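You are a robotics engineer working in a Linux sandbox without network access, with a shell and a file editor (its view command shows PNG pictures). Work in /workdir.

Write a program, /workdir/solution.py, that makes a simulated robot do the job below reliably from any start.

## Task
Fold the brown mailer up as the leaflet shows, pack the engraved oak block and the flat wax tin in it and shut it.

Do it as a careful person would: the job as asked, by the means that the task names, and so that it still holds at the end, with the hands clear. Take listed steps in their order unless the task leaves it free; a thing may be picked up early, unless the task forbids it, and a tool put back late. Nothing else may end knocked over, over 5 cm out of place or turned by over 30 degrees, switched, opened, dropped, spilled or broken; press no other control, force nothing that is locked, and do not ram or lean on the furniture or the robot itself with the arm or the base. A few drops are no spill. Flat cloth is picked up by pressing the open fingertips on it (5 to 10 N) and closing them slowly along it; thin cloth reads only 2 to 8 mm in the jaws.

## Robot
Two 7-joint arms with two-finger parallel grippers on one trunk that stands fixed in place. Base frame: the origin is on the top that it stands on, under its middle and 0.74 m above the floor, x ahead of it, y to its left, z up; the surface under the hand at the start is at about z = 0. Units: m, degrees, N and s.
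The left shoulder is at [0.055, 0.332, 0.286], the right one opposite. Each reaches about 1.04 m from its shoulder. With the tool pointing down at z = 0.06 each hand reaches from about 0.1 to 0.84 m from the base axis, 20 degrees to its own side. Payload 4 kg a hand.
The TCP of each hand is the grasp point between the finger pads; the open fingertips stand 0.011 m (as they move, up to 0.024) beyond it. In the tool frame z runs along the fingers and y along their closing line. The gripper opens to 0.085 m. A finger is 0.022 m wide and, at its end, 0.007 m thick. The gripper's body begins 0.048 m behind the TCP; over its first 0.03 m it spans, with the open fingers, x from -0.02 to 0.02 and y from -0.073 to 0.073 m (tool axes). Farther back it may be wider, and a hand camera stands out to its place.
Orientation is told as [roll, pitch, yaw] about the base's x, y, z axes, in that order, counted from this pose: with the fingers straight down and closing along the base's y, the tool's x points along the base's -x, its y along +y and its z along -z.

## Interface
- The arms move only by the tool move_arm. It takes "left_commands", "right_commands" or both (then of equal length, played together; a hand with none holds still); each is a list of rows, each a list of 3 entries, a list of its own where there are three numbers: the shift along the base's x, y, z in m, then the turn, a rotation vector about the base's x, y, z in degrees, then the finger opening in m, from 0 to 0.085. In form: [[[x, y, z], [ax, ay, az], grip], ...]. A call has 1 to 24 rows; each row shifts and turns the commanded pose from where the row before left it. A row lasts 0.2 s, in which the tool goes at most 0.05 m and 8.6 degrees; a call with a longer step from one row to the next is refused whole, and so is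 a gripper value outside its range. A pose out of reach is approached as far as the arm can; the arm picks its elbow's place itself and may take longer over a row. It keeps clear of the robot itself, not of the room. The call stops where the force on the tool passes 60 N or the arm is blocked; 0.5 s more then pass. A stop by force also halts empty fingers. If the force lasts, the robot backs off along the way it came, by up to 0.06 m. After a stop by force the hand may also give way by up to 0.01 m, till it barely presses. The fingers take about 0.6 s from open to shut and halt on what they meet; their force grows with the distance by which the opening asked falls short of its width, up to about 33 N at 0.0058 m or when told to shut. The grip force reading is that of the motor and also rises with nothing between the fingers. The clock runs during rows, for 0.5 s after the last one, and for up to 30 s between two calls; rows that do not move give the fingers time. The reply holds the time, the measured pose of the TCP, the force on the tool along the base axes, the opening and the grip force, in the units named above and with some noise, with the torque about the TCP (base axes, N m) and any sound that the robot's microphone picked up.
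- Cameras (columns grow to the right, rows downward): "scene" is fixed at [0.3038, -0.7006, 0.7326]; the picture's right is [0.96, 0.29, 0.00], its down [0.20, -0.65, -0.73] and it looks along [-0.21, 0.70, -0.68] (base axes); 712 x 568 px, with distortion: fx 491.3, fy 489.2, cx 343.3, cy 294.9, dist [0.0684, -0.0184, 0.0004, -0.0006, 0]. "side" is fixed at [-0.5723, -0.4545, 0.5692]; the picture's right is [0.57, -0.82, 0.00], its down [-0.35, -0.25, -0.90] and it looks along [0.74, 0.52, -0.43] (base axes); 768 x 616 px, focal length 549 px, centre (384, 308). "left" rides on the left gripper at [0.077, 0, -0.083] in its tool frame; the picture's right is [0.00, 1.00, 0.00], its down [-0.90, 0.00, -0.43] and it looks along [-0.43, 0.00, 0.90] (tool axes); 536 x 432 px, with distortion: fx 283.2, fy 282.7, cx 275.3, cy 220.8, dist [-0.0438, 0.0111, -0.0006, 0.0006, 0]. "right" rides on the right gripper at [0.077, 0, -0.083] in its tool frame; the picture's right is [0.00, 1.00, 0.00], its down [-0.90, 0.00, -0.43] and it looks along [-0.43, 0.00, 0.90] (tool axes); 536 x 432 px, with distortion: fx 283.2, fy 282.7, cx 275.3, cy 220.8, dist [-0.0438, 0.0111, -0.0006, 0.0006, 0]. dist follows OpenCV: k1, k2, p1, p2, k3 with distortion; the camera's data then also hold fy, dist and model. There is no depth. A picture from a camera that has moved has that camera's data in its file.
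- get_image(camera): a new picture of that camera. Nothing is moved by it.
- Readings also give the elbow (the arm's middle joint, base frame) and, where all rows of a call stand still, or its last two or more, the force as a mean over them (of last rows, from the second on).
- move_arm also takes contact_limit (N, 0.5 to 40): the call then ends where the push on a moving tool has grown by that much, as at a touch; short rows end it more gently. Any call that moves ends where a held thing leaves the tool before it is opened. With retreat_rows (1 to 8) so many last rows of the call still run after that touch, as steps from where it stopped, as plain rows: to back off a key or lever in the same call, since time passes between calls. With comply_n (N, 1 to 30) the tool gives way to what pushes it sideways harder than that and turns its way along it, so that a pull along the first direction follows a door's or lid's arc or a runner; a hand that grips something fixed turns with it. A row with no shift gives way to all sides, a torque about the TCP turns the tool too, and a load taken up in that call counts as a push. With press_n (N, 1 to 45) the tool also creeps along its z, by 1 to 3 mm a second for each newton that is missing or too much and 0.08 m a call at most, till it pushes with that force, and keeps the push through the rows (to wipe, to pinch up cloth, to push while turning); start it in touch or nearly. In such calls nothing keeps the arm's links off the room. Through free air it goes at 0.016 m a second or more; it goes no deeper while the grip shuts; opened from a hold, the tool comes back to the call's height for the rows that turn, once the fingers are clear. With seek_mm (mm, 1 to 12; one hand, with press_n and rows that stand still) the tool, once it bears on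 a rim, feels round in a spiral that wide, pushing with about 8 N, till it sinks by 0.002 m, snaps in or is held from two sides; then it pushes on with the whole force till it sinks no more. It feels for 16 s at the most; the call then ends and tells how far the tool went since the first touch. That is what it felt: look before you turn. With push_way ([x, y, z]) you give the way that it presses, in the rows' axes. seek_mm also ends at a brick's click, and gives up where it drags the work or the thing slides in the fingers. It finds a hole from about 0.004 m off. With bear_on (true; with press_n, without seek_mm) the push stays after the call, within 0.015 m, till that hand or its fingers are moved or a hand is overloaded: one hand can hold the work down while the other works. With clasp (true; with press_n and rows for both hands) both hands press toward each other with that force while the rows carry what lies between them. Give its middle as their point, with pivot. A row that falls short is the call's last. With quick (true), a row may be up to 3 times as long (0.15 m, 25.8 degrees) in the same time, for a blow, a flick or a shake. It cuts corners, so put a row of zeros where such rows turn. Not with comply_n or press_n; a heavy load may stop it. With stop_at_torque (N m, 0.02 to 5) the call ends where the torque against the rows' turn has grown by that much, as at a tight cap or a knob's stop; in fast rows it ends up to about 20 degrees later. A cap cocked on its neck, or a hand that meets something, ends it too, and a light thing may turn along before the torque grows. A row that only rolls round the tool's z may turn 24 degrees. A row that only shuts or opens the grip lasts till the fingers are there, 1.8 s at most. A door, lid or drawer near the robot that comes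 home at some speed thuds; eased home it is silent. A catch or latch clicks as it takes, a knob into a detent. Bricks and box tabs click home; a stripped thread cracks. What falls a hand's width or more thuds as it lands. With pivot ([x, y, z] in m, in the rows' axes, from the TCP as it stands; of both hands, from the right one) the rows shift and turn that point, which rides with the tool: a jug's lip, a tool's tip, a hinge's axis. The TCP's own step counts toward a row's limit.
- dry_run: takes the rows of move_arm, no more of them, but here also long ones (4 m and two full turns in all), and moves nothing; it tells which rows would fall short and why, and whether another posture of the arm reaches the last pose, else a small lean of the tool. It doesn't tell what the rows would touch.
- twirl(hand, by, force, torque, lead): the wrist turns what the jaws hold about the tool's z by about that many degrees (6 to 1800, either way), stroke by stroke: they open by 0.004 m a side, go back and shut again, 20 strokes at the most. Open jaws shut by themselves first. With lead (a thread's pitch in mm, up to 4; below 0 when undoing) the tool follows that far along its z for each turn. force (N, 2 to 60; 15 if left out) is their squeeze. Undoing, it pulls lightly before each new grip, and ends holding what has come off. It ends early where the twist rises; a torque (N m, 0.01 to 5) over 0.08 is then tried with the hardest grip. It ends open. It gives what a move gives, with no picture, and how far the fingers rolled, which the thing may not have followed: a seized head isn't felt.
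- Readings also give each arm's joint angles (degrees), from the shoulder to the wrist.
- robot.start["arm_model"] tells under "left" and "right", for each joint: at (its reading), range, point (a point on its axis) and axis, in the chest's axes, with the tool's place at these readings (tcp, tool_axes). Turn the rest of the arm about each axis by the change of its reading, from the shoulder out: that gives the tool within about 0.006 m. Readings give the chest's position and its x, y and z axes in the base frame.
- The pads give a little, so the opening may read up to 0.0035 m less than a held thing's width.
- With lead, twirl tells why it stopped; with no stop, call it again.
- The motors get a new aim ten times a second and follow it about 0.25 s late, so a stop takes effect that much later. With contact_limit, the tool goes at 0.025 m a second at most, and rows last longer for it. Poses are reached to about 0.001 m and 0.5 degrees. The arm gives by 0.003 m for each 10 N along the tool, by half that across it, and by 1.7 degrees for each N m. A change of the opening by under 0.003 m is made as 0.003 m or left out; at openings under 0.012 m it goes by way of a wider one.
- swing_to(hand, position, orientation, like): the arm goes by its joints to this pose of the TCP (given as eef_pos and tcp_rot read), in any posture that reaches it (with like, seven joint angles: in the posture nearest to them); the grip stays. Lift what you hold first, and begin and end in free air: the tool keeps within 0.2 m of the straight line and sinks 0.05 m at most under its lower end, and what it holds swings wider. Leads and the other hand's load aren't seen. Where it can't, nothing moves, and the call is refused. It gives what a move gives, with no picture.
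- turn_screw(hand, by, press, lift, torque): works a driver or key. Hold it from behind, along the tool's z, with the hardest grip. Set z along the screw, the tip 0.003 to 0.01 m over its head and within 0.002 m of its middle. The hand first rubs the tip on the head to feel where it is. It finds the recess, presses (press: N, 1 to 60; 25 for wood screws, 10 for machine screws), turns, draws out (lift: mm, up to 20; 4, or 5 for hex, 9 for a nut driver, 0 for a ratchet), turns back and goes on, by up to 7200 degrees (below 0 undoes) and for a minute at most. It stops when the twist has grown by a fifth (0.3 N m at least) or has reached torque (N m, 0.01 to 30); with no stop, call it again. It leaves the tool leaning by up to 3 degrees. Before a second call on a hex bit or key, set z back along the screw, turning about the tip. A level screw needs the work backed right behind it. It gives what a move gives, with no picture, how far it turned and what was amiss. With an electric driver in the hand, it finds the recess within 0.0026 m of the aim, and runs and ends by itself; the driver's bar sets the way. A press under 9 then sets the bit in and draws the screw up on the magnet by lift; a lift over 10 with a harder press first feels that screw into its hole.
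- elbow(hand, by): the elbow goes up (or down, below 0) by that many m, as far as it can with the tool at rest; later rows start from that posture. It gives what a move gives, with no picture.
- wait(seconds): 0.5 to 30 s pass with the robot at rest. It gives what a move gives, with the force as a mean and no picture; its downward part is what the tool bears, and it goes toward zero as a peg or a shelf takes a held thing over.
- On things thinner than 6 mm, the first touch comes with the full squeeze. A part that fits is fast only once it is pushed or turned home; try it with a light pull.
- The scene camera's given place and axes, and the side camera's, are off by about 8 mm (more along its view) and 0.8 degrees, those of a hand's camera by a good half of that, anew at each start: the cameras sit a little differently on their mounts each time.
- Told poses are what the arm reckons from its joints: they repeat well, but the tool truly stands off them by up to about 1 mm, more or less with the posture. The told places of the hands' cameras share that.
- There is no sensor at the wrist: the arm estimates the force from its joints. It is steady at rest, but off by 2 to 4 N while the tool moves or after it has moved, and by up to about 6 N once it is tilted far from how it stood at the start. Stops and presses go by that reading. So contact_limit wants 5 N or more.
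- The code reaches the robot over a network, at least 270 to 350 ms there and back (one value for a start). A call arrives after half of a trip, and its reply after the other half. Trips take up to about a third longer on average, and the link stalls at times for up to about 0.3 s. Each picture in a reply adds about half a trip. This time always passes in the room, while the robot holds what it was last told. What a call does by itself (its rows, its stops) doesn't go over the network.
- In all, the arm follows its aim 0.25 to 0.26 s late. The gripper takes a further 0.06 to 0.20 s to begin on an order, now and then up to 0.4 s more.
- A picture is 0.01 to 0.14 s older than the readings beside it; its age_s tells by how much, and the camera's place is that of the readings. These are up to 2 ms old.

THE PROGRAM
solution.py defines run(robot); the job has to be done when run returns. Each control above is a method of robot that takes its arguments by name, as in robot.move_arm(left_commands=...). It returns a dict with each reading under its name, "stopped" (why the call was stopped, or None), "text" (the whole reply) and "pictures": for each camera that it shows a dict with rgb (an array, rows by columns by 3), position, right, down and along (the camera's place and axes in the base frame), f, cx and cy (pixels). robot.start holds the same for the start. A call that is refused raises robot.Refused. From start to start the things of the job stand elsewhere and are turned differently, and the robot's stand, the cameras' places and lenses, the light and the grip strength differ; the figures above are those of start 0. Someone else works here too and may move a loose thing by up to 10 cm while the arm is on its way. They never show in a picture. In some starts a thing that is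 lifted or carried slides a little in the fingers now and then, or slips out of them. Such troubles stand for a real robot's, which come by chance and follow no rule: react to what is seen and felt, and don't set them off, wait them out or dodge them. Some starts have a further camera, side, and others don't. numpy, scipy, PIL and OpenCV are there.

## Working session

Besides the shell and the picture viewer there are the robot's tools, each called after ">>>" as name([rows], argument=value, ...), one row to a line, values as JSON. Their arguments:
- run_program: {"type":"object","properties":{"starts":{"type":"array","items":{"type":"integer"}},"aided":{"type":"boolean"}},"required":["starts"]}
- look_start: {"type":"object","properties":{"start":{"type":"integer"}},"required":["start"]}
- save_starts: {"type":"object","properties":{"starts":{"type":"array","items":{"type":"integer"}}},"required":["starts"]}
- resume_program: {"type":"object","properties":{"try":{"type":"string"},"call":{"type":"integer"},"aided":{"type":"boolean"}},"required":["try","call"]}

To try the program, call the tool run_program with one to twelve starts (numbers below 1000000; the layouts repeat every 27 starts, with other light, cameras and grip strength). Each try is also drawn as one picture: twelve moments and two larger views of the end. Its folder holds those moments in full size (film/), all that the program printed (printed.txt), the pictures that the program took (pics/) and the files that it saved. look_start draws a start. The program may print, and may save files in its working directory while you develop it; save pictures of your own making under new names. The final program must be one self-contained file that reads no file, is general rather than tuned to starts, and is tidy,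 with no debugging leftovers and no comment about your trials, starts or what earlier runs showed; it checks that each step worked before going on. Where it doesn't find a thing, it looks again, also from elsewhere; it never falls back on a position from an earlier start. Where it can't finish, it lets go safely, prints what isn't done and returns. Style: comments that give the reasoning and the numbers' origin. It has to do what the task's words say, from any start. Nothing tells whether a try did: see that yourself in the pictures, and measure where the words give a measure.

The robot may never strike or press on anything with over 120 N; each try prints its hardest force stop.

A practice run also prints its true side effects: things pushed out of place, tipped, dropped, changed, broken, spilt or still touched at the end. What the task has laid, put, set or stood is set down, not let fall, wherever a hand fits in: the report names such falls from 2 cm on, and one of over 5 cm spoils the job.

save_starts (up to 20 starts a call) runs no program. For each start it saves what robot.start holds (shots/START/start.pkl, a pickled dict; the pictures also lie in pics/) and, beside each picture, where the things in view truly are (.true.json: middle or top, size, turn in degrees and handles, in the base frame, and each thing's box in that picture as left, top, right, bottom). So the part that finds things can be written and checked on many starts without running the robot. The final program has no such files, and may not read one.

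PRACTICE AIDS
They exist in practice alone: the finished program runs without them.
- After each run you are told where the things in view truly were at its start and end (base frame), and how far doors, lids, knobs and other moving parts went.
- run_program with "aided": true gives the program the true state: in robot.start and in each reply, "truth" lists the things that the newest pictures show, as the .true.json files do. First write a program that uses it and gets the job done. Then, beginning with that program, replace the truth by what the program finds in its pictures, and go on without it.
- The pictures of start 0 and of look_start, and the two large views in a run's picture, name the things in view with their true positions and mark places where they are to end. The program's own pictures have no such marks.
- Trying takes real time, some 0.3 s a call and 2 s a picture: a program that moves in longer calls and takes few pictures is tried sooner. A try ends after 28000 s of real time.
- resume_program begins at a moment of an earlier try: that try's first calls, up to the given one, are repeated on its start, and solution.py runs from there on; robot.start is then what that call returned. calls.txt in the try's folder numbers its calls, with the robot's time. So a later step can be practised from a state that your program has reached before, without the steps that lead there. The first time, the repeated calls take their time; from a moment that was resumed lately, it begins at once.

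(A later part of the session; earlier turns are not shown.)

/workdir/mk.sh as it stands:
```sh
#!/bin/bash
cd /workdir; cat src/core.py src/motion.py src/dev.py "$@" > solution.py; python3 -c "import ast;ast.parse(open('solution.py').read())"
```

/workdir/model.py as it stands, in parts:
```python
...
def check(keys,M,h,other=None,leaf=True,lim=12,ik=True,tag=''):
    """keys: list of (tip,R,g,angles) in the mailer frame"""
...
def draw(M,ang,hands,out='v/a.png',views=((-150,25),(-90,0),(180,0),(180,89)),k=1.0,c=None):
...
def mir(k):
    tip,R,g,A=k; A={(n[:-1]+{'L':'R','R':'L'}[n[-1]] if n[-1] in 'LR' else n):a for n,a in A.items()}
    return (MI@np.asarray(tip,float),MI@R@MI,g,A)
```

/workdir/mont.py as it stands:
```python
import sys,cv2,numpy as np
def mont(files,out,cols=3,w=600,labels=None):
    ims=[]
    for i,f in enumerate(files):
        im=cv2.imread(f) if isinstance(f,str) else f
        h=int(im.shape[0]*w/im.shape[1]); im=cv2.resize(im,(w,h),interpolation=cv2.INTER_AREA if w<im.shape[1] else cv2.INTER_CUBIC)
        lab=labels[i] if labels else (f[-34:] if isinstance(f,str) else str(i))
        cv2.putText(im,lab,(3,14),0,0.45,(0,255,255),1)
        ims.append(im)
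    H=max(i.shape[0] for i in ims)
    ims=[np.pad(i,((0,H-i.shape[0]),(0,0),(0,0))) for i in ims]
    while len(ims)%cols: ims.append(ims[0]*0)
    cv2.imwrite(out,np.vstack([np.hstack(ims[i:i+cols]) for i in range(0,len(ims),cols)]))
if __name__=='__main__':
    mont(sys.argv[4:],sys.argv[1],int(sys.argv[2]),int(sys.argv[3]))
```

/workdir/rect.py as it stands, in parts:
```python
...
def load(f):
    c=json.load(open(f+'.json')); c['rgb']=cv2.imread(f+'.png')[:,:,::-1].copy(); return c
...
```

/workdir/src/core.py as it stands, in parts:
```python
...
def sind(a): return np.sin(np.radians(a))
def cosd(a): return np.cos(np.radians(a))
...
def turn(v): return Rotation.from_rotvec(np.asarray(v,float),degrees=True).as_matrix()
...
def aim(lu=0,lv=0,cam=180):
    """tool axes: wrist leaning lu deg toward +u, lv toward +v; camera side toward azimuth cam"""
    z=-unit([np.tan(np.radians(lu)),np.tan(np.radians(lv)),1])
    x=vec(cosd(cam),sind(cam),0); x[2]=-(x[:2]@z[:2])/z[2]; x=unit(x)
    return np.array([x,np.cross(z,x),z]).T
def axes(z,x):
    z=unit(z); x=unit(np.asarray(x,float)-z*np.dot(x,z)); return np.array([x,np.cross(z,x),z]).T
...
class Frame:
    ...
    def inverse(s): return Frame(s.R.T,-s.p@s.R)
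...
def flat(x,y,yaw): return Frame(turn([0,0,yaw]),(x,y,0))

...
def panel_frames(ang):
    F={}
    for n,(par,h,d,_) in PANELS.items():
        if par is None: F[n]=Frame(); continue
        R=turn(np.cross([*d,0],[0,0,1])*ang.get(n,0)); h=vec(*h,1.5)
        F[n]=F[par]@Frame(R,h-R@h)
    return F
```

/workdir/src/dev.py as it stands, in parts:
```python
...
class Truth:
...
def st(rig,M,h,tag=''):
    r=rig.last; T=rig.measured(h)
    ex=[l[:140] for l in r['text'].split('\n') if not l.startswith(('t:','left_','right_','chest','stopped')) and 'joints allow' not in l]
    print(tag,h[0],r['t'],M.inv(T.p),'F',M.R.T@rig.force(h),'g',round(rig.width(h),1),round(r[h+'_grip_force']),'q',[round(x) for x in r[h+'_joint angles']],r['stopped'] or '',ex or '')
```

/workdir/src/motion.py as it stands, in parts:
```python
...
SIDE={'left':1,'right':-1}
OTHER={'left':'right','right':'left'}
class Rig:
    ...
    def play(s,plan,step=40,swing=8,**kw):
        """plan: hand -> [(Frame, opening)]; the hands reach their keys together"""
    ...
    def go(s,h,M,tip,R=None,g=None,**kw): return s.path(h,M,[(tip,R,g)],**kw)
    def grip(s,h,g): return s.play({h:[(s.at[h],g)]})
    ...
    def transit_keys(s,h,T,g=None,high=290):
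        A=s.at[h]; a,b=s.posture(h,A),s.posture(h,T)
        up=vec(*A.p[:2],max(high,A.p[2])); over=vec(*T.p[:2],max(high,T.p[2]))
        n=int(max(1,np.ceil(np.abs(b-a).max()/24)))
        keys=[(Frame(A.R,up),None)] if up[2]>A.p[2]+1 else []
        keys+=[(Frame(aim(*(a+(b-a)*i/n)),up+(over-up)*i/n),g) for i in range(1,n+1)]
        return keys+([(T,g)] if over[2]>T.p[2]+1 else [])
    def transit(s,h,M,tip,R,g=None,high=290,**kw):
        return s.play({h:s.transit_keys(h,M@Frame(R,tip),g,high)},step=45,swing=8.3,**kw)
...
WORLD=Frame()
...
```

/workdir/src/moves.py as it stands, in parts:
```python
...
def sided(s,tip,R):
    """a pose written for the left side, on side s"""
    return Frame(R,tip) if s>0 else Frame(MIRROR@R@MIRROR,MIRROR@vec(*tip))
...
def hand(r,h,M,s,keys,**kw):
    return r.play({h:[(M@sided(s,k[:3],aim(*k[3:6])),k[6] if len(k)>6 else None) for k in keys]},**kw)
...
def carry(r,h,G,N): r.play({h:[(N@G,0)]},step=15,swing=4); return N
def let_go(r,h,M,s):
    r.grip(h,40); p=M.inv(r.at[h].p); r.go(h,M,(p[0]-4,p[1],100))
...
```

>>> resume_program(try="031_start0", call=140, aided=true)

```text
start 0: the program ran to its end; ended at 371 s after 66 calls; force stops 0; side effects: sample mailer front is still touched; picture: runs/032_start0/film.png
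truly, at the start (base frame, m): brown mailer middle [0.201, 0.155, 0.002], turned -99.0 degrees; engraved oak block middle [0.17, 0.595, 0.01], turned 96.0 degrees; brown mailer inside top [0.205, 0.154, 0.003], turned -99.0 degrees; flat wax tin middle [0.037, -0.109, 0.01], turned -10.0 degrees; brown mailer right lid wing middle [0.37, 0.01, 0.002], turned to 0.0 degrees (shut 90.0, open 0.0); brown mailer lid middle [0.388, 0.126, 0.002], turned to -0.0 degrees (shut 90.0, open 0.0); brown mailer right back ear middle [0.274, 0.014, 0.002], turned to 0.0 degrees (shut 90.0, open 0.0); brown mailer back wall middle [0.296, 0.14, 0.002], turned to -0.0 degrees (shut 90.0, open 0.0); brown mailer tuck flap middle [0.476, 0.112, 0.002], turned to -0.0 degrees (shut 90.0, open 0.0); brown mailer left lid wing middle [0.406, 0.241, 0.002], turned to 0.0 degrees (shut 90.0, open 0.0); brown mailer right outer wall middle [0.18, 0.019, 0.002], turned to 0.0 degrees (shut 90.0, open 0.0); brown mailer right wall top middle [0.175, -0.017, 0.002], turned to 0.0 degrees (shut 90.0, open 0.0); brown mailer left back ear middle [0.314, 0.266, 0.002], turned to 0.0 degrees (shut 90.0, open 0.0); brown mailer right inner wall middle [0.169, -0.053, 0.002], turned to 0.0 degrees (shut 90.0, open 0.0); mailer leaflet middle [0.431, -0.262, 0.133], turned -95.0 degrees; brown mailer left outer wall middle [0.223, 0.29, 0.002], turned to 0.0 degrees (shut 90.0, open 0.0)
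truly, at the end (base frame, m): brown mailer middle [0.232, 0.065, 0.002], turned -90.0 degrees; engraved oak block middle [0.17, 0.595, 0.01], turned 96.0 degrees; flat wax tin middle [0.037, -0.109, 0.01], turned -10.0 degrees; brown mailer front wall middle [0.171, 0.065, 0.035], turned to 90.0 degrees (shut 90.0, open 0.0); brown mailer left inner wall middle [0.233, 0.162, 0.037], turned to 97.8 degrees (shut 90.0, open 0.0); brown mailer left outer wall middle [0.233, 0.169, 0.035], turned to 89.6 degrees (shut 90.0, open 0.0); brown mailer left wall top middle [0.233, 0.165, 0.069], turned to 81.5 degrees (shut 90.0, open 0.0); brown mailer back wall middle [0.294, 0.065, 0.035], turned to 90.5 degrees (shut 90.0, open 0.0); brown mailer right lid wing middle [0.333, -0.052, 0.114], turned to -1.4 degrees (shut 90.0, open 0.0); brown mailer right front ear middle [0.198, -0.035, 0.034], turned to 89.6 degrees (shut 90.0, open 0.0); brown mailer right inner wall middle [0.232, -0.031, 0.037], turned to 98.2 degrees (shut 90.0, open 0.0); brown mailer right outer wall middle [0.232, -0.038, 0.035], turned to 89.7 degrees (shut 90.0, open 0.0); brown mailer right wall top middle [0.232, -0.035, 0.069], turned to 81.1 degrees (shut 90.0, open 0.0); brown mailer right back ear middle [0.266, -0.035, 0.033], turned to 89.6 degrees (shut 90.0, open 0.0); brown mailer lid middle [0.332, 0.065, 0.114], turned to -41.3 degrees (shut 90.0, open 0.0); brown mailer left lid wing middle [0.333, 0.182, 0.114], turned to -0.2 degrees (shut 90.0, open 0.0)
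truly, parts that move: brown mailer right lid wing turns from 90 (shut) to 0 (open) degrees: 0 at the start, -1.5 to 0.3 on the way, -1.4 at the end; brown mailer lid turns from 90 (shut) to 0 (open) degrees: -0 at the start, -42.3 to -0 on the way, -41.3 at the end; brown mailer right back ear turns from 90 (shut) to 0 (open) degrees: 0 at the start, -39 to 147.1 on the way, 89.6 at the end; brown mailer back wall turns from 90 (shut) to 0 (open) degrees: -0 at the start, -0 to 91.1 on the way, 90.5 at the end; brown mailer tuck flap turns from 90 (shut) to 0 (open) degrees: -0 at the start, -0.5 to -0 on the way, -0.5 at the end; brown mailer left lid wing turns from 90 (shut) to 0 (open) degrees: 0 at the start, -0.2 to 0 on the way, -0.2 at the end; brown mailer right outer wall turns from 90 (shut) to 0 (open) degrees: 0 at the start, -0.1 to 90.4 on the way, 89.7 at the end; brown mailer right wall top turns from 90 (shut) to 0 (open) degrees: 0 at the start, 0 to 98.3 on the way, 81.1 at the end
91 bearL=90 bearR=147 fearL=90 fearR=84 front=90 innerL=98 outerL=90 topL=81 wingR=-1
TRUE free (array([232.8,  66. ]), 0, 'z', 0.003, 'tilt', 1) back=91 bearL=90 bearR=86 fearR=84 front=90 innerL=98 outerL=90 topL=81 wingR=-1
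like [ 39.  13.   0. 127.   0.  40. -99.] [27.0, 14.1, -14.8, 126.5, -15.5, 42.0, -89.0]
 r 329.2 [  -8.2 -280.5   11.5] F [-0.2  1.7  1.4] g 0.0 24 q [-19, 43, -10, 140, -44, 29, -21]  
 r 332.9 [  -8.2 -242.8    9.2] F [-0.6 -0.3 -1.1] g 0.0 25 q [-15, 45, -16, 141, -52, 24, -22]  
TRUE under (array([238.2,  66. ]), 0, 'z', 0.04, 'tilt', 1) back=91 bearR=86 fearR=84 front=90 innerL=98 lid=-40 outerL=90 topL=82
 r 335.1 [  -9.9 -222.6   30.1] F [ 0.9 -0.5 -1.1] g 0.0 25 q [-12, 40, -19, 141, -49, 25, -20]  
TRUE down (array([233.4,  65.6]), 0, 'z', 0.003, 'tilt', 1) back=91 bearR=86 fearR=84 front=90 innerL=98 innerR=8 lid=-40 outerL=90 outerR=16 topL=82 topR=9 wingR=-1
 r 339.4 [ -0.1 -81.  104.4] F [-0.8 -3.6  0.2] g 20.0 0 q [12, 22, -35, 135, -36, 16, -11]  
TRUE (90, 23, 22) (array([232.8,  66.6]), 0, 'z', 0.002, 'tilt', 0) back=91 bearR=90 fearR=90 front=90 innerL=98 innerR=12 lid=-40 outerL=90 outerR=90 topL=82 topR=28 wingR=-1
 r 342.4 [ -0.1 -84.9  29.6] F [0.1 2.3 2.2] g 44.9 1 q [33, 31, -22, 136, -40, 2, -10]  
TRUE (91, 70, 68) (array([233.2,  66. ]), 0, 'z', 0.002, 'tilt', 0) back=91 bearR=90 fearL=90 fearR=90 front=90 innerL=98 innerR=36 outerL=90 outerR=89 topL=82 topR=98 wingR=-1
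 r 351.5 [   0.2 -100.4    9.8] F [0.9 1.6 2.4] g 9.2 26 q [71, 34, 15, 127, -22, 22, -38]  
TRUE pinched (array([232.2,  65. ]), 0, 'z', 0.002, 'tilt', 0) back=91 bearR=90 fearR=90 front=90 innerL=98 innerR=109 lid=-41 outerL=90 outerR=90 topL=82 topR=71 wingR=-1
TRUE free (array([232.2,  65.2]), 0, 'z', 0.002, 'tilt', 0) back=91 bearR=90 fearR=90 front=90 innerL=98 innerR=101 lid=-41 outerL=90 outerR=90 topL=82 topR=78 wingR=-1
 r 360.3 [  0.1 -96.8  70.6] F [ 0.9 -0.7 11.4] g 0.0 23 q [76, 25, 22, 124, -16, 34, -43]  ['heard: click, click']
TRUE seat (array([232.4,  65.2]), 0, 'z', 0.002, 'tilt', 0) back=91 bearR=90 fearL=90 fearR=90 front=90 innerL=98 innerR=98 outerL=90 outerR=90 topL=82 topR=81 wingR=-1
TRUE seated (array([232.2,  65. ]), 0, 'z', 0.002, 'tilt', 0) back=91 bearR=90 fearR=90 front=90 innerL=98 innerR=98 lid=-41 outerL=90 outerR=90 topL=82 topR=81 wingR=-1
TRUE end (array([232.2,  65.2]), 0, 'z', 0.002, 'tilt', 0) back=90 bearR=90 fearR=90 front=90 innerL=98 innerR=98 lid=-41 outerL=90 outerR=90 topL=82 topR=81 wingR=-1
```

```bash
cd /workdir; head -22 runs/032_start0/printed.txt; tail -4 runs/032_start0/calls.txt | tr '\n' ';'; python3 mont.py v/a.png 2 712 $(ls runs/032_start0/pics/*.png | tail -2)
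```

```text
 l 260.6 [ 0.3 97.1 70.5] F [ 0.  -1.  10.5] g 0.0 26 q [76, 25, 22, 124, -16, 34, -43]  ['heard: click, click']
TRUE seat (array([232.2, -65.2]), 0, 'z', 0.002, 'tilt', 0) back=88 bearL=90 bearR=-39 front=89 innerL=98 lid=-42 outerL=90 topL=81
TRUE seated (array([232.2, -65.2]), 0, 'z', 0.002, 'tilt', 0) back=88 bearL=90 bearR=-39 front=89 innerL=98 lid=-42 outerL=90 topL=81
TRUE released (array([205.,  30.]), 0, 'z', 0.002, 'tilt', 0) bearL=90 bearR=-39 innerL=98 lid=-42 outerL=90 topL=81
TRUE  (array([205.,  30.]), 0, 'z', 0.002, 'tilt', 0) bearR=-39 innerL=98 lid=-42 outerL=90 topL=81
 l 284.8 [-61.3  44.7   6.4] F [ 1.  -0.7  1.3] g 2.9 28 q [88, 31, 22, 140, -46, 16, -115]  
 r 289.7 [ -88.8 -143.8   90.3] F [-0.1 -1.  -0.6] g 0.0 24 q [108, 14, 37, 139, -15, 31, -89]  
TRUE  (array([205.8,  54. ]), 0, 'z', 0.002, 'tilt', 0) back=88 bearR=-39 fearL=90 front=90 innerL=98 lid=-42 outerL=90 topL=81
 r 294.2 [-26.3 -71.4  33. ] F [ 0.9 -0.6  0.4] g 0.0 25 q [63, 26, -1, 138, -44, 6, -52]  
TRUE 140 (array([205.6,  54. ]), 0, 'z', 0.002, 'tilt', 0) back=88 bearL=90 bearR=-39 fearL=90 fearR=145 front=90 innerL=98 outerL=90 topL=81
TRUE free (array([205.6,  54. ]), 0, 'z', 0.002, 'tilt', 0) back=88 bearL=90 bearR=-39 fearL=90 fearR=84 front=90 innerL=98 outerL=90 topL=81
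 r 307.1 [ 129.7 -121.3   16.6] F [ 0.7 -0.4  0.4] g 0.0 25 q [29, 47, 27, 142, -101, 60, -5]  
TRUE hook (array([190.8,  50.2]), 0, 'z', 0.002, 'tilt', 0) back=88 bearL=90 bearR=-39 fearL=90 fearR=84 front=90 innerL=98 outerL=90 topL=81
 r 310.5 [  19.3 -112.9   31.7] F [ 2.2 -0.7 -0.9] g 0.0 24 q [41, 30, 6, 140, -88, 24, -11]  
TRUE 90 (array([232.6,  66.8]), 0, 'z', 0.003, 'tilt', 1) bearL=90 bearR=87 fearL=90 fearR=84 front=90 innerL=98 outerL=90 topL=81 wingR=-2
 r 313.0 [ 28.  -69.2  32.1] F [ 0.2 -2.7  0.5] g 0.0 25 q [68, 31, 22, 129, -58, 22, -57]  
TRUE 140 (array([233.4,  66.8]), 0, 'z', 0.003, 'tilt', 1) back=91 bearL=90 bearR=147 fearL=90 fearR=84 front=90 innerL=98 outerL=90 topL=81 wingR=-1
TRUE free (array([232.8,  66. ]), 0, 'z', 0.003, 'tilt', 1) back=91 bearL=90 bearR=86 fearR=84 front=90 innerL=98 outerL=90 topL=81 wingR=-1
like [ 39.  13.   0. 127.   0.  40. -99.] [27.0, 14.1, -14.8, 126.5, -15.5, 42.0, -89.0]
 r 329.2 [  -8.2 -280.5   11.5] F [-0.2  1.7  1.4] g 0.0 24 q [-19, 43, -10, 140, -44, 29, -21]  
 r 332.9 [  -8.2 -242.8    9.2] F [-0.6 -0.3 -1.1] g 0.0 25 q [-15, 45, -16, 141, -52, 24, -22]  
TRUE under (array([238.2,  66. ]), 0, 'z', 0.04, 'tilt', 1) back=91 bearR=86 fearR=84 front=90 innerL=98 lid=-40 outerL=90 topL=82
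203 365.2 s get_image;204 368.4 s move_arm;205 368.8 s get_image;206 370.9 s wait;
```

View /workdir/v/a.png

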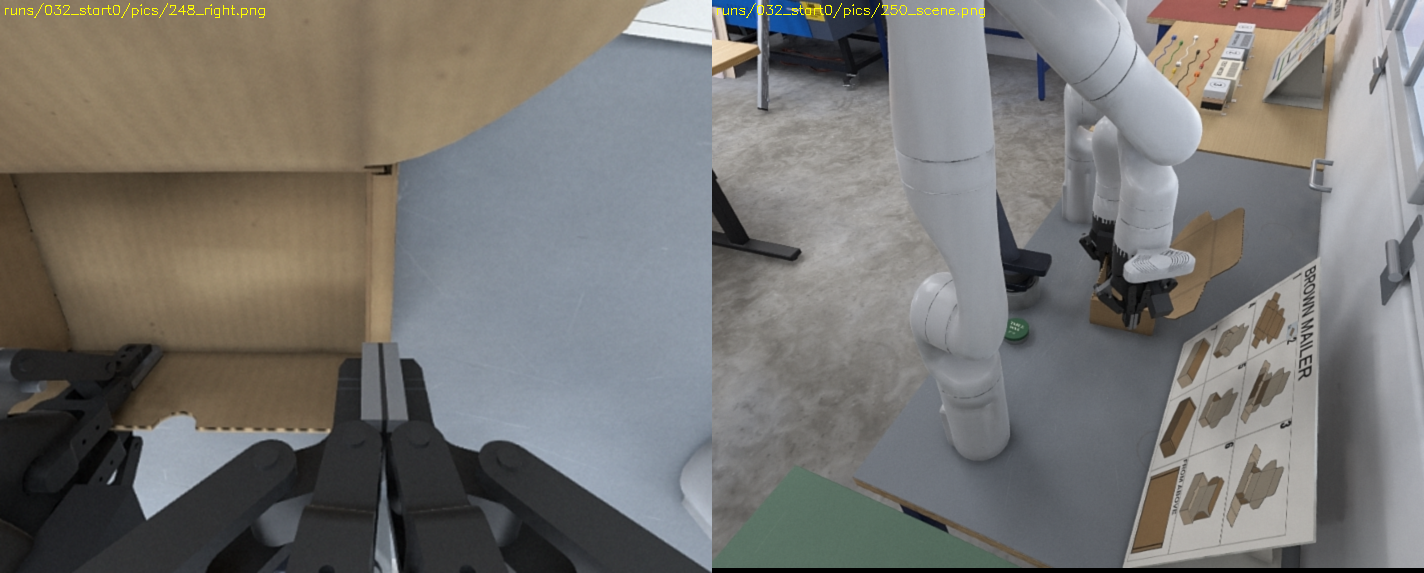

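```bash
cd /workdir; cat > t3.py <<'EOF'
from model import *
exec(open('src/moves.py').read())
A0=dict(front=90,back=90,bearL=90,bearR=90,fearL=90,fearR=90,outerL=90,outerR=90,topL=81,topR=81,innerL=98,innerR=98)
M=flat(232,0,0)
A=dict(A0,lid=-8)
check([((2,24,5),aim(0,0,180),62,A),((2,26,5),aim(0,0,180),58,A),((0,38,5),aim(0,0,135),64,A),((0,38,5),aim(0,0,-135),64,A),((0,38,5),aim(0,0,150),64,A)],M,'left',tag='pack')
def wing(lid,a,w=36,r=84,lean=10,g=3):
    A=dict(A0,lid=lid,wingL=a,wingR=a); F=panel_frames(A)['wingL']
    R=F.R@axes((-cosd(lean),-sind(lean),0),(0,-1,0))
    return F((128.5+r,92+w,1.5)),R,g,A
for x in(232,260):
  M=flat(x,0,0)
  K=[wing(0,0,g=70)]+[wing(0,a) for a in(0,30,60,90,105)]+[wing(0,105,g=30)]
  for k in K: check([k],M,'left',mir(k))
draw(M,K[-2][3],[K[-2],mir(K[-2])])
EOF
python3 t3.py | grep -v ==
```

```text
[ 2 24  5] W356 60 35 -0 124 -0 21 120 | sbox/lid 7, coup/topL 8, coup/innerL 8, pad/base 8
[ 2 26  5] W354 60 35 -0 125 0 21 120 | pad/base 7, coup/topL 7, coup/innerL 7, sbox/lid 7
[ 0 38  5] W343 53 34 -9 126 15 20 151 | kn/innerL 3, coup/topL 4, kn/back 6, kn/front 6, kn/bearL 7, coup/lid 7, pad/base 8, kn/outerL 10
[ 0 38  5] W343 68 34 11 127 -18 20 94 | kn/innerL 3, coup/topL 4, kn/back 6, kn/front 6, kn/fearL 7, coup/lid 7, pad/base 8, kn/outerL 10
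[ 0 38  5] W343 54 34 -6 127 11 20 140 | coup/innerL -3, coup/topL -3, kn/bearL 0, coup/outerL 3, sbox/lid 7, pad/base 8
[ 61 128 153] W337 31 7 -1 128 -13 40 68 | 
[ 61 128 153] W337 31 7 -1 128 -13 40 68 | pad/wingL -0
[ 43 123 153] W312 39 3 -0 132 -6 35 25 | pad/wingL -0
[ 30 110 153] W313 51 3 0 132 6 35 -26 | pad/wingL -0
[ 25  92 153] W338 60 7 1 128 13 41 -69 | pad/wingL -0
[ 27  83 153] W357 62 10 1 124 14 44 -86 | pad/wingL -0, base/tuck 9, drv/other 29
[ 27  83 153] W357 62 10 1 124 14 44 -86 | base/tuck 9, drv/other 21
[ 61 128 153] W357 28 10 -1 124 -13 42 71 | 
[ 61 128 153] W357 28 10 -1 124 -13 42 71 | pad/wingL -0
[ 43 123 153] W330 36 6 0 129 -7 36 30 | pad/wingL -0
[ 30 110 153] W327 47 6 0 130 5 35 -20 | pad/wingL -0
[ 25  92 153] W351 55 9 1 125 12 40 -64 | pad/wingL -0
[ 27  83 153] W369 57 12 1 122 14 44 -81 | pad/wingL -0, base/tuck 9, drv/other 29
[ 27  83 153] W369 57 12 1 122 14 44 -81 | base/tuck 9, drv/other 21
```

```bash
cd /workdir; cat >> src/moves.py <<'EOF'
TRAY=dict(front=90,back=90)
def raise_lid(r,T,s,G):
    h='left' if s>0 else 'right'; M=carry(r,OTHER[h],G,flat(232,0,0))
    key=lambda e:(61.4+180*cosd(e)+11,50,68.5+180*sind(e)-22,0,0,0)
    P=sided(s,(205,50,260),aim(0,0,0)); r.transit(h,M,P.p,P.R,0,high=260)
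    hand(r,h,M,s,[(205,50,180,0,0,0)]+[key(e) for e in(49,60,70,80,90,97,104)],step=15); st(r,M,h); r.robot.wait(seconds=2); T('pushed','scene')
    hand(r,h,M,s,[key(90),(120,50,240,0,0,0),(120,110,270,0,0,20)],step=20); T('free','scene')
    return M
def pack(r,T,h,M,xy,cam,width,goal,cam1):
    R=aim(0,0,cam)
    r.transit(h,WORLD,(*xy,60),R,width+22,high=200); r.go(h,WORLD,(*xy,2),step=20); r.grip(h,0); st(r,WORLD,h)
    r.transit(h,M,(*goal,100),aim(0,0,cam1),high=150); r.go(h,M,(*goal,6),step=20); st(r,M,h)
    r.grip(h,width+7); r.go(h,M,(*goal,130),step=25); T('packed',h)
def wing_grip(lid,a,w=36,rad=84,lean=10):
    F=panel_frames(dict(TRAY,lid=lid,wingL=a))['wingL']
    return F((128.5+rad,92+w,1.5)),F.R@axes((-cosd(lean),-sind(lean),0),(0,-1,0))
def both(r,M,keys,**kw):
    return r.play({h:[(M@sided(s,k[0],k[1]),k[2]) for k in keys] for h,s in SIDE.items()},**kw)
def crease_wings(r,T,M,lid):
    p,R=wing_grip(lid,0)
    r.play({h:r.transit_keys(h,M@sided(s,p+(0,70,60),R),60,high=210) for h,s in SIDE.items()})
    both(r,M,[(p+(0,10,50),R,60),(p,R,60)],step=20); both(r,M,[(p,R,0)]); st(r,M,'left'); st(r,M,'right'); T('pinched','scene')
    both(r,M,[(*wing_grip(lid*(1-a/105),a),0) for a in range(15,106,15)]); r.robot.wait(seconds=3); st(r,M,'left'); st(r,M,'right'); T('rolled','scene')
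    both(r,M,[(*wing_grip(0,a),0) for a in(90,75,62)]); p,R=wing_grip(0,62)
    both(r,M,[(p,R,30)]); both(r,M,[(p-50*R[:,2],R,30)]); T('free','scene')
EOF
cat > e6.py <<'EOF'
def run(robot):
    r=Rig(robot); T=Truth(r); M=T('','scene'); G=M.inverse()@r.at['left']
    M=raise_lid(r,T,-1,G); let_go(r,'left',M,-1); r.transit('right',WORLD,(300,-230,200),aim(0,0,0),high=200)
    pack(r,T,'left',M,(170,595),96,52,(2,-24),180)
    r.transit('left',WORLD,(300,230,200),aim(0,0,0),high=200)
    h='right'; R=aim(6,0,0); xy=(37,-109)
    r.transit(h,WORLD,(120,-120,200),R,75,high=200); r.go(h,WORLD,(*xy,60)); r.go(h,WORLD,(*xy,2),step=20); r.grip(h,0); st(r,WORLD,h)
    r.go(h,WORLD,(60,-120,150))
    R=turn([0,0,135])@R; r.transit(h,M,(0,38,100),R,high=150); r.go(h,M,(0,38,6),step=20); st(r,M,h); r.grip(h,62); r.go(h,M,(0,38,130),step=25); T('packed',h)
    print({k:v['centre'] for k,v in T.things.items() if k in('flat wax tin','engraved oak block')})
    r.transit(h,WORLD,(250,-200,200),aim(0,0,90),high=200); M=T('','scene')
    crease_wings(r,T,M,T.ang['lid']); robot.wait(seconds=1)
EOF
./mk.sh src/moves.py e6.py
```

```text
(no output)
```

>>> resume_program(try="032_start0", call=206, aided=true)

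```text
start 0: the program ran to its end; ended at 462 s after 46 calls; force stops 1, the hardest at 62 N; side effects: none; picture: runs/033_start0/film.png
truly, at the start (base frame, m): brown mailer middle [0.201, 0.155, 0.002], turned -99.0 degrees; engraved oak block middle [0.17, 0.595, 0.01], turned 96.0 degrees; brown mailer inside top [0.205, 0.154, 0.003], turned -99.0 degrees; flat wax tin middle [0.037, -0.109, 0.01], turned -10.0 degrees; brown mailer right lid wing middle [0.37, 0.01, 0.002], turned to 0.0 degrees (shut 90.0, open 0.0); brown mailer lid middle [0.388, 0.126, 0.002], turned to -0.0 degrees (shut 90.0, open 0.0); brown mailer right back ear middle [0.274, 0.014, 0.002], turned to 0.0 degrees (shut 90.0, open 0.0); brown mailer back wall middle [0.296, 0.14, 0.002], turned to -0.0 degrees (shut 90.0, open 0.0); brown mailer tuck flap middle [0.476, 0.112, 0.002], turned to -0.0 degrees (shut 90.0, open 0.0); brown mailer left lid wing middle [0.406, 0.241, 0.002], turned to 0.0 degrees (shut 90.0, open 0.0); brown mailer right outer wall middle [0.18, 0.019, 0.002], turned to 0.0 degrees (shut 90.0, open 0.0); brown mailer right wall top middle [0.175, -0.017, 0.002], turned to 0.0 degrees (shut 90.0, open 0.0); brown mailer left back ear middle [0.314, 0.266, 0.002], turned to 0.0 degrees (shut 90.0, open 0.0); brown mailer right inner wall middle [0.169, -0.053, 0.002], turned to 0.0 degrees (shut 90.0, open 0.0); mailer leaflet middle [0.431, -0.262, 0.133], turned -95.0 degrees; brown mailer left outer wall middle [0.223, 0.29, 0.002], turned to 0.0 degrees (shut 90.0, open 0.0)
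truly, at the end (base frame, m): brown mailer middle [0.232, 0.001, 0.002], turned -90.0 degrees; engraved oak block middle [0.17, 0.595, 0.01], turned 96.0 degrees; brown mailer inside top [0.236, 0.001, 0.003], turned -90.0 degrees; flat wax tin middle [0.037, -0.109, 0.01], turned -10.0 degrees; brown mailer right lid wing middle [0.292, -0.116, 0.129], turned to -1.3 degrees (shut 90.0, open 0.0); brown mailer tuck flap middle [0.29, 0.001, 0.218], turned to 1.0 degrees (shut 90.0, open 0.0); brown mailer right wall top middle [0.232, -0.1, 0.069], turned to 81.1 degrees (shut 90.0, open 0.0); mailer leaflet middle [0.449, -0.259, 0.133], turned -99.0 degrees; brown mailer lid middle [0.292, 0.001, 0.128], turned to -0.0 degrees (shut 90.0, open 0.0); brown mailer right outer wall middle [0.232, -0.103, 0.035], turned to 89.7 degrees (shut 90.0, open 0.0); brown mailer right back ear middle [0.265, -0.1, 0.033], turned to 89.6 degrees (shut 90.0, open 0.0); brown mailer right inner wall middle [0.232, -0.096, 0.037], turned to 98.2 degrees (shut 90.0, open 0.0); brown mailer right front ear middle [0.198, -0.1, 0.034], turned to 89.6 degrees (shut 90.0, open 0.0); brown mailer back wall middle [0.293, 0.001, 0.035], turned to 90.9 degrees (shut 90.0, open 0.0); brown mailer front wall middle [0.171, 0.001, 0.035], turned to 90.2 degrees (shut 90.0, open 0.0); brown mailer left lid wing middle [0.292, 0.118, 0.129], turned to -0.2 degrees (shut 90.0, open 0.0)
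truly, parts that move: brown mailer right lid wing turns from 90 (shut) to 0 (open) degrees: 0 at the start, -1.5 to 0.3 on the way, -1.3 at the end; brown mailer lid turns from 90 (shut) to 0 (open) degrees: -0 at the start, -42.3 to 13.9 on the way, -0 at the end; brown mailer right back ear turns from 90 (shut) to 0 (open) degrees: 0 at the start, -39 to 147.1 on the way, 89.6 at the end; brown mailer back wall turns from 90 (shut) to 0 (open) degrees: -0 at the start, -0 to 91.1 on the way, 90.9 at the end; brown mailer tuck flap turns from 90 (shut) to 0 (open) degrees: -0 at the start, -0.5 to 1 on the way, 1 at the end; brown mailer left lid wing turns from 90 (shut) to 0 (open) degrees: 0 at the start, -0.2 to 0 on the way, -0.2 at the end; brown mailer right outer wall turns from 90 (shut) to 0 (open) degrees: 0 at the start, -0.1 to 90.4 on the way, 89.7 at the end; brown mailer right wall top turns from 90 (shut) to 0 (open) degrees: 0 at the start, 0 to 98.3 on the way, 81.1 at the end
 [169.3 292.  168.8] F [ 0.8 -1.2  1.3] g 0.0 25 q [40, -21, 13, 145, 6, 56, -124]  
 l 411.6 [ -15.4 -191.2  264.2] F [-6.7  3.2 22.4] g 0.0 25 q [67, 32, -12, 68, 8, 79, 43]  ['left hand out of reach, approached as far as the arm can: row 4 (row 4: the arm would meet the other arm; short by 0.007 m and 0.0 degrees)']
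TRUE packed (array([231.8,   0.8]), 0, 'z', 0.002, 'tilt', 0) back=91 bearR=90 fearR=90 front=90 innerR=98 outerR=90 topR=81 wingR=-1
 r 423.9 [ 292.4 -226.2  201.1] F [ 2.4 -3.5 -2.4] g 0.0 26 q [67, -3, 44, 125, 1, 57, -24]  
 r 434.4 [251.  -76.8 204.1] F [0.9 0.2 1.5] g 0.0 26 q [10, 33, -34, 83, 19, 70, 89]  
TRUE packed (array([231.8,   0.8]), 0, 'z', 0.002, 'tilt', 0) back=91 bearR=90 fearR=90 front=90 innerR=98 outerR=90 topR=81 wingR=-1
{'engraved oak block': [0.17, 0.595, 0.01], 'flat wax tin': [0.037, -0.109, 0.01]}
TRUE  (array([231.8,   0.8]), 0, 'z', 0.002, 'tilt', 0) back=91 bearR=90 fearR=90 front=90 innerR=98 outerR=90 topR=81 wingR=-1
 l 447.8 [ -10.5 -181.7  313.7] F [-2.7  3.7  2.8] g 0.0 21 q [64, 30, -16, 62, 8, 85, 53]  ['stops so far: 1, the hardest at 62 N']
 r 447.8 [  61.5 -198.1  210.5] F [ 4.  -4.  -2.5] g 0.0 21 q [-13, -2, -27, 124, -15, 56, 84]  ['stops so far: 1, the hardest at 62 N']
TRUE pinched (array([231.8,   0.8]), 0, 'z', 0.002, 'tilt', 0) back=91 bearR=90 fearR=90 front=90 innerR=98 outerR=90 topR=81 wingR=-1
 l 450.1 [ -33.6 -187.5  315.2] F [-10.8   6.5   2.3] g 0.0 22 q [70, 28, -11, 64, 7, 84, 26]  ['left hand out of reach, approached as far as the arm can: row 4 (row 4: the arm would meet the other arm; short by 0.003 m and 4.0 degrees)', 'right hand out of reach, approached as far as the arm can: row 4 (row 4: the arm would meet the other arm; short by 0.003 m and 4.0 degrees)', 'stops so far: 1, the hardest at 62 N']
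 r 450.1 [  48.5 -194.3  210.7] F [15.6 -8.2 -5. ] g 0.0 21 q [-14, -6, -28, 127, -17, 55, 60]  ['left hand out of reach, approached as far as the arm can: row 4 (row 4: the arm would meet the other arm; short by 0.003 m and 4.0 degrees)', 'right hand out of reach, approached as far as the arm can: row 4 (row 4: the arm would meet the other arm; short by 0.003 m and 4.0 degrees)', 'stops so far: 1, the hardest at 62 N']
TRUE rolled (array([231.8,   0.8]), 0, 'z', 0.002, 'tilt', 0) back=91 bearR=90 fearR=90 front=90 innerR=98 outerR=90 topR=81 wingR=-1
TRUE free (array([231.8,   0.8]), 0, 'z', 0.002, 'tilt', 0) back=91 bearR=90 fearR=90 front=90 innerR=98 outerR=90 topR=81 wingR=-1
```

```bash
cd /workdir; head -4 runs/033_start0/printed.txt; sed -n 206,230p runs/033_start0/calls.txt | tr '\n' ';'
```

```text
TRUE  (array([232.2,  65.2]), 0, 'z', 0.002, 'tilt', 0) back=90 bearL=90 bearR=90 fearR=90 front=90 innerL=98 innerR=98 outerL=90 outerR=90 topL=82 topR=81 wingR=-1
 r 382.1 [ 29.2 -50.  221.4] F [ 2.2  0.  -0.5] g 0.0 25 q [84, 10, 35, 109, -6, 63, -46]  
TRUE pushed (array([231.8,   0.4]), 0, 'z', 0.002, 'tilt', 1) back=91 bearL=90 fearR=90 front=91 innerL=98 innerR=98 lid=14 outerL=90 outerR=90 topL=82 wingR=-1
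TRUE free (array([231.8,   0.8]), 0, 'z', 0.002, 'tilt', 0) back=91 bearL=90 fearR=90 front=90 innerL=98 innerR=98 outerL=90 outerR=90 topL=82 topR=81
206 370.9 s wait;207 371.3 s get_image;208 373.3 s move_arm;209 376.6 s move_arm;210 382.1 s move_arm;211 385.0 s wait;212 385.4 s get_image;213 388.5 s move_arm;214 388.8 s get_image;215 390.5 s move_arm;216 392.0 s move_arm;217 393.8 s move_arm;218 398.2 s move_arm;219 399.5 s move_arm;220 401.4 s move_arm;221 407.1 s move_arm;222 409.9 s move_arm;223 411.6 s move_arm;224 413.3 s move_arm;225 414.8 s move_arm;226 415.3 s get_image;227 416.6 s move_arm;228 417.8 s move_arm;229 419.4 s move_arm;230 421.1 s move_arm;
```

View /workdir/runs/033_start0/film.png

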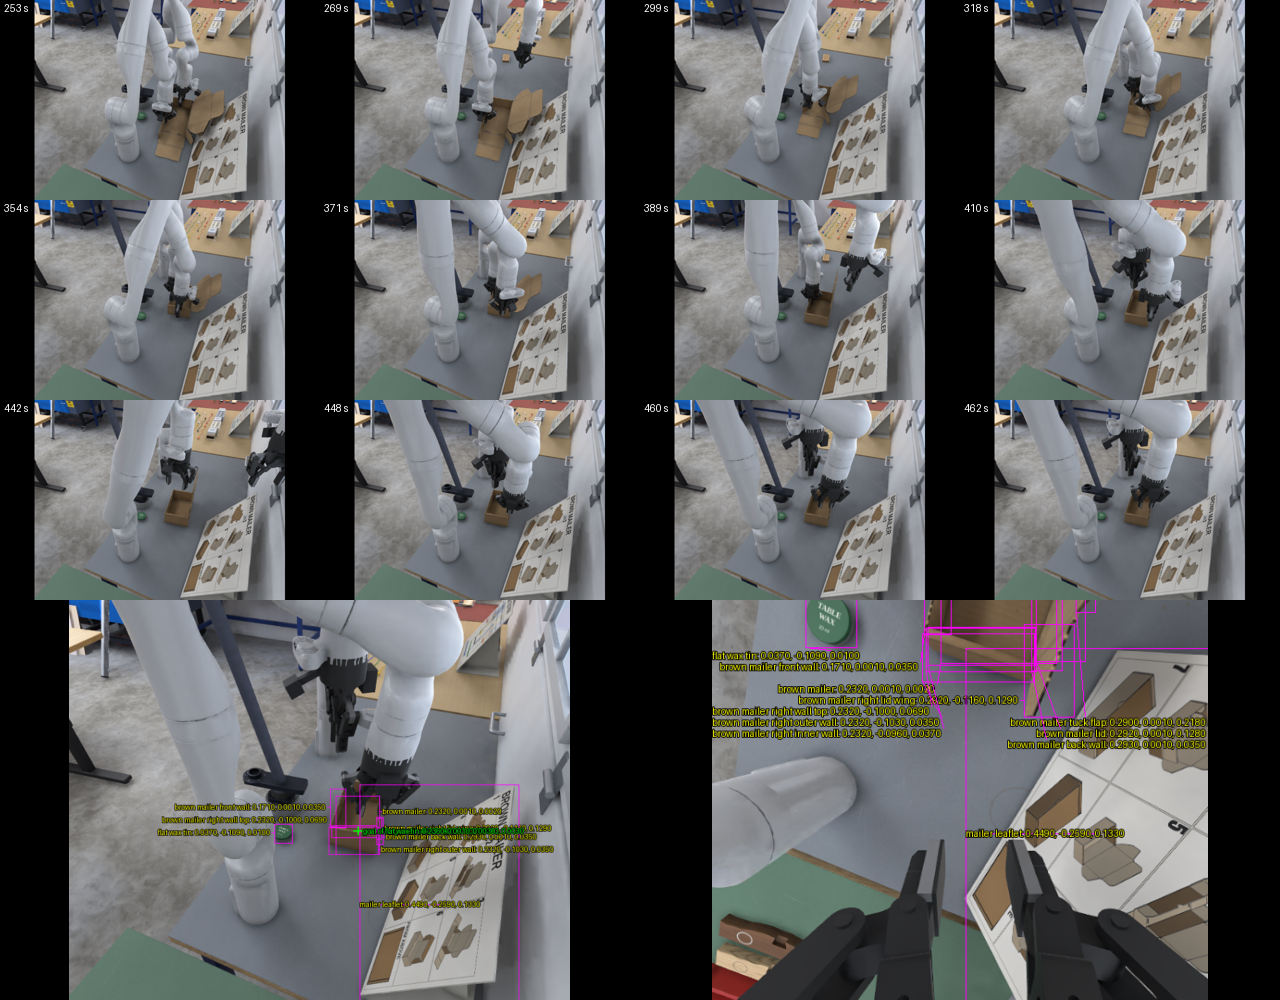

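```bash
cd /workdir; cat > lay.py <<'EOF'
import json,glob,pickle,numpy as np
def layout(s):
    th={}
    for f in glob.glob(f'/workdir/shots/{s}/pics/*.true.json'):
        for x in json.load(open(f))['things']: th[x['name']]=x
    return th
if __name__=='__main__':
  for s in range(27):
    th=layout(s); st=pickle.load(open(f'shots/{s}/start.pkl','rb'))
    f=lambda n,o=0:'(%4d %4d %4d)'%(th[n]['centre'][0]*1000,th[n]['centre'][1]*1000,(th[n]['yaw']+o+180)%360-180) if n in th else '       -        '
    print(s,'M',f('brown mailer',90),'B',f('engraved oak block'),'T',f('flat wax tin')[:10],'L',f('mailer leaflet'),'side' if 'side' in st['pictures'] else '',np.round(np.array(st['pictures']['scene']['position'])*100).astype(int),np.round(np.array(st['left_eef_pos'])*100).astype(int),np.round(np.array(st['right_eef_pos'])*100).astype(int),[k for k in th if not k.startswith(('brown','engr','flat','mailer'))] or '',th['engraved oak block']['size'] if s<3 else '')
EOF
python3 lay.py; python3 mont.py v/a.png 6 330 $(for i in $(seq 0 26); do echo shots/$i/pics/000_scene.png; done)
```

```text
0 M ( 201  155   -9) B ( 170  595   96) T (  37 -109 L ( 431 -262  -95) side [ 30 -70  73] [17 66 32] [37  5 29]  [0.1, 0.052, 0.019]
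1 M ( 137   46    3) B ( 353  367  -67) T ( 255 -182 L ( 437 -311  -93) side [-21 -47  93] [46 42 23] [38 -2 33]  [0.1, 0.052, 0.019]
2 M ( 188  133    7) B ( 115  637  -56) T ( 150 -185 L ( 432 -220  -98) side [-94 -77 114] [ 6 80 24] [37  4 31]  [0.1, 0.052, 0.019]
3 M ( 196 -142 -161) B ( 207 -478 -158) T (  50  234 L        -         side [ 83  89 155] [37 -4 34] [ 45 -57  31]  
4 M ( 210  180  156) B (  70 -149 -175) T ( 140  617 L (-107  618   82) side [121 103 130] [ 6 68 33] [37  6 29]  
5 M ( 173  -80  178) B ( 209 -435  -59) T (  84  156 L        -         side [63 70 65] [37 -5 32] [ 39 -49  30]  
6 M ( 116  157    0) B ( 272  565  -87) T ( 156 -213 L ( 428 -216  -95) side [-36  75 122] [50 56 24] [38  2 31]  
7 M ( 126 -115    3) B (  62  181   60) T ( 195 -444 L ( 382 -574  -96) side [  6 -37 151] [37 -4 24] [ 41 -52  30]  
8 M ( 201  117  -27) B ( 173  425 -132) T ( 242 -147 L        -         side [-90 -73 134] [ 6 80 28] [37  6 32]  
9 M ( 169  159   13) B ( 145  552   86) T ( 121 -228 L ( 441 -226  -96) side [-94 -81 114] [ 6 80 29] [37  5 28]  
10 M ( 205  -94  153) B ( 194 -449  -10) T ( 151  205 L        -         side [100 114 127] [54 -4 30] [  6 -80  28]  
11 M ( 145 -119  -15) B ( 335   81  127) T (  59 -544 L ( 392 -576  -96) side [-24  40  64] [37 -5 29] [ 44 -46  32]  
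12 M ( 195  127  -23) B ( 276  426   70) T ( 243 -129 L ( 441 -326  -96) side [ 38 -63  94] [51 56 26] [38  2 32]  
13 M ( 171  139 -167) B (  59 -208   34) T ( 314  508 L        -         side [108 -96 109] [43 62 26] [38  2 23]  
14 M ( 142  146  163) B ( 201 -122  110) T (  51  610 L        -         side [37 97 82] [39 46 31] [38  1 29]  
15 M ( 207  -83 -168) B ( 185 -560 -154) T (  36  155 L        -         side [100  78 154] [37 -4 24] [  6 -80  28]  
16 M ( 153  132   14) B ( 171  568  -43) T (  23 -103 L ( 433 -311  -96) side [-31 -52  91] [21 78 27] [38  2 31]  
17 M ( 173  111    8) B ( 262  386  -89) T ( 156 -222 L        -         side [-25 -41  92] [42 50 29] [37  6 33]  
18 M ( 213   86   -8) B ( 358  300   38) T (  78 -214 L ( 430 -322  -99) side [ -65 -114  119] [47 46 27] [45 -8 26]  
19 M ( 200  126   25) B ( 181  427   92) T ( 140 -210 L        -         side [ 28 -78  73] [38 50 33] [38  3 32]  
20 M ( 110  161   -1) B ( 249  489  -36) T ( 119 -151 L ( 405 -270  -97) side [-23 -63 127] [42 62 26] [37  6 26]  
21 M ( 120 -135  177) B ( 221 -455  -53) T ( 212  301 L        -         side [ 6 61 93] [54 -5 33] [ 41 -58  29]  
22 M ( 141  120 -174) B (  15 -143   27) T ( 287  480 L        -         side [42 97 69] [43 46 26] [37  3 25]  
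23 M ( 160  144 -162) B (  54 -176   43) T ( 232  455 L        -         side [ 38 108  67] [44 55 31] [38  3 26]  
24 M ( 176   87  -13) B ( 175  400  -37) T ( 221 -133 L        -         side [-31 -69 119] [45 57 27] [38  3 26]  
25 M ( 147  160   -1) B ( 190  494  -43) T ( 101 -225 L ( 431 -317  -92) side [-52 -99 143] [ 6 68 34] [38  1 33]  
26 M ( 191   86  -16) B ( 192  543   77) T ( 205 -330 L        -         side [ 30 106 131] [ 9 80 25] [37  3 28]  
```

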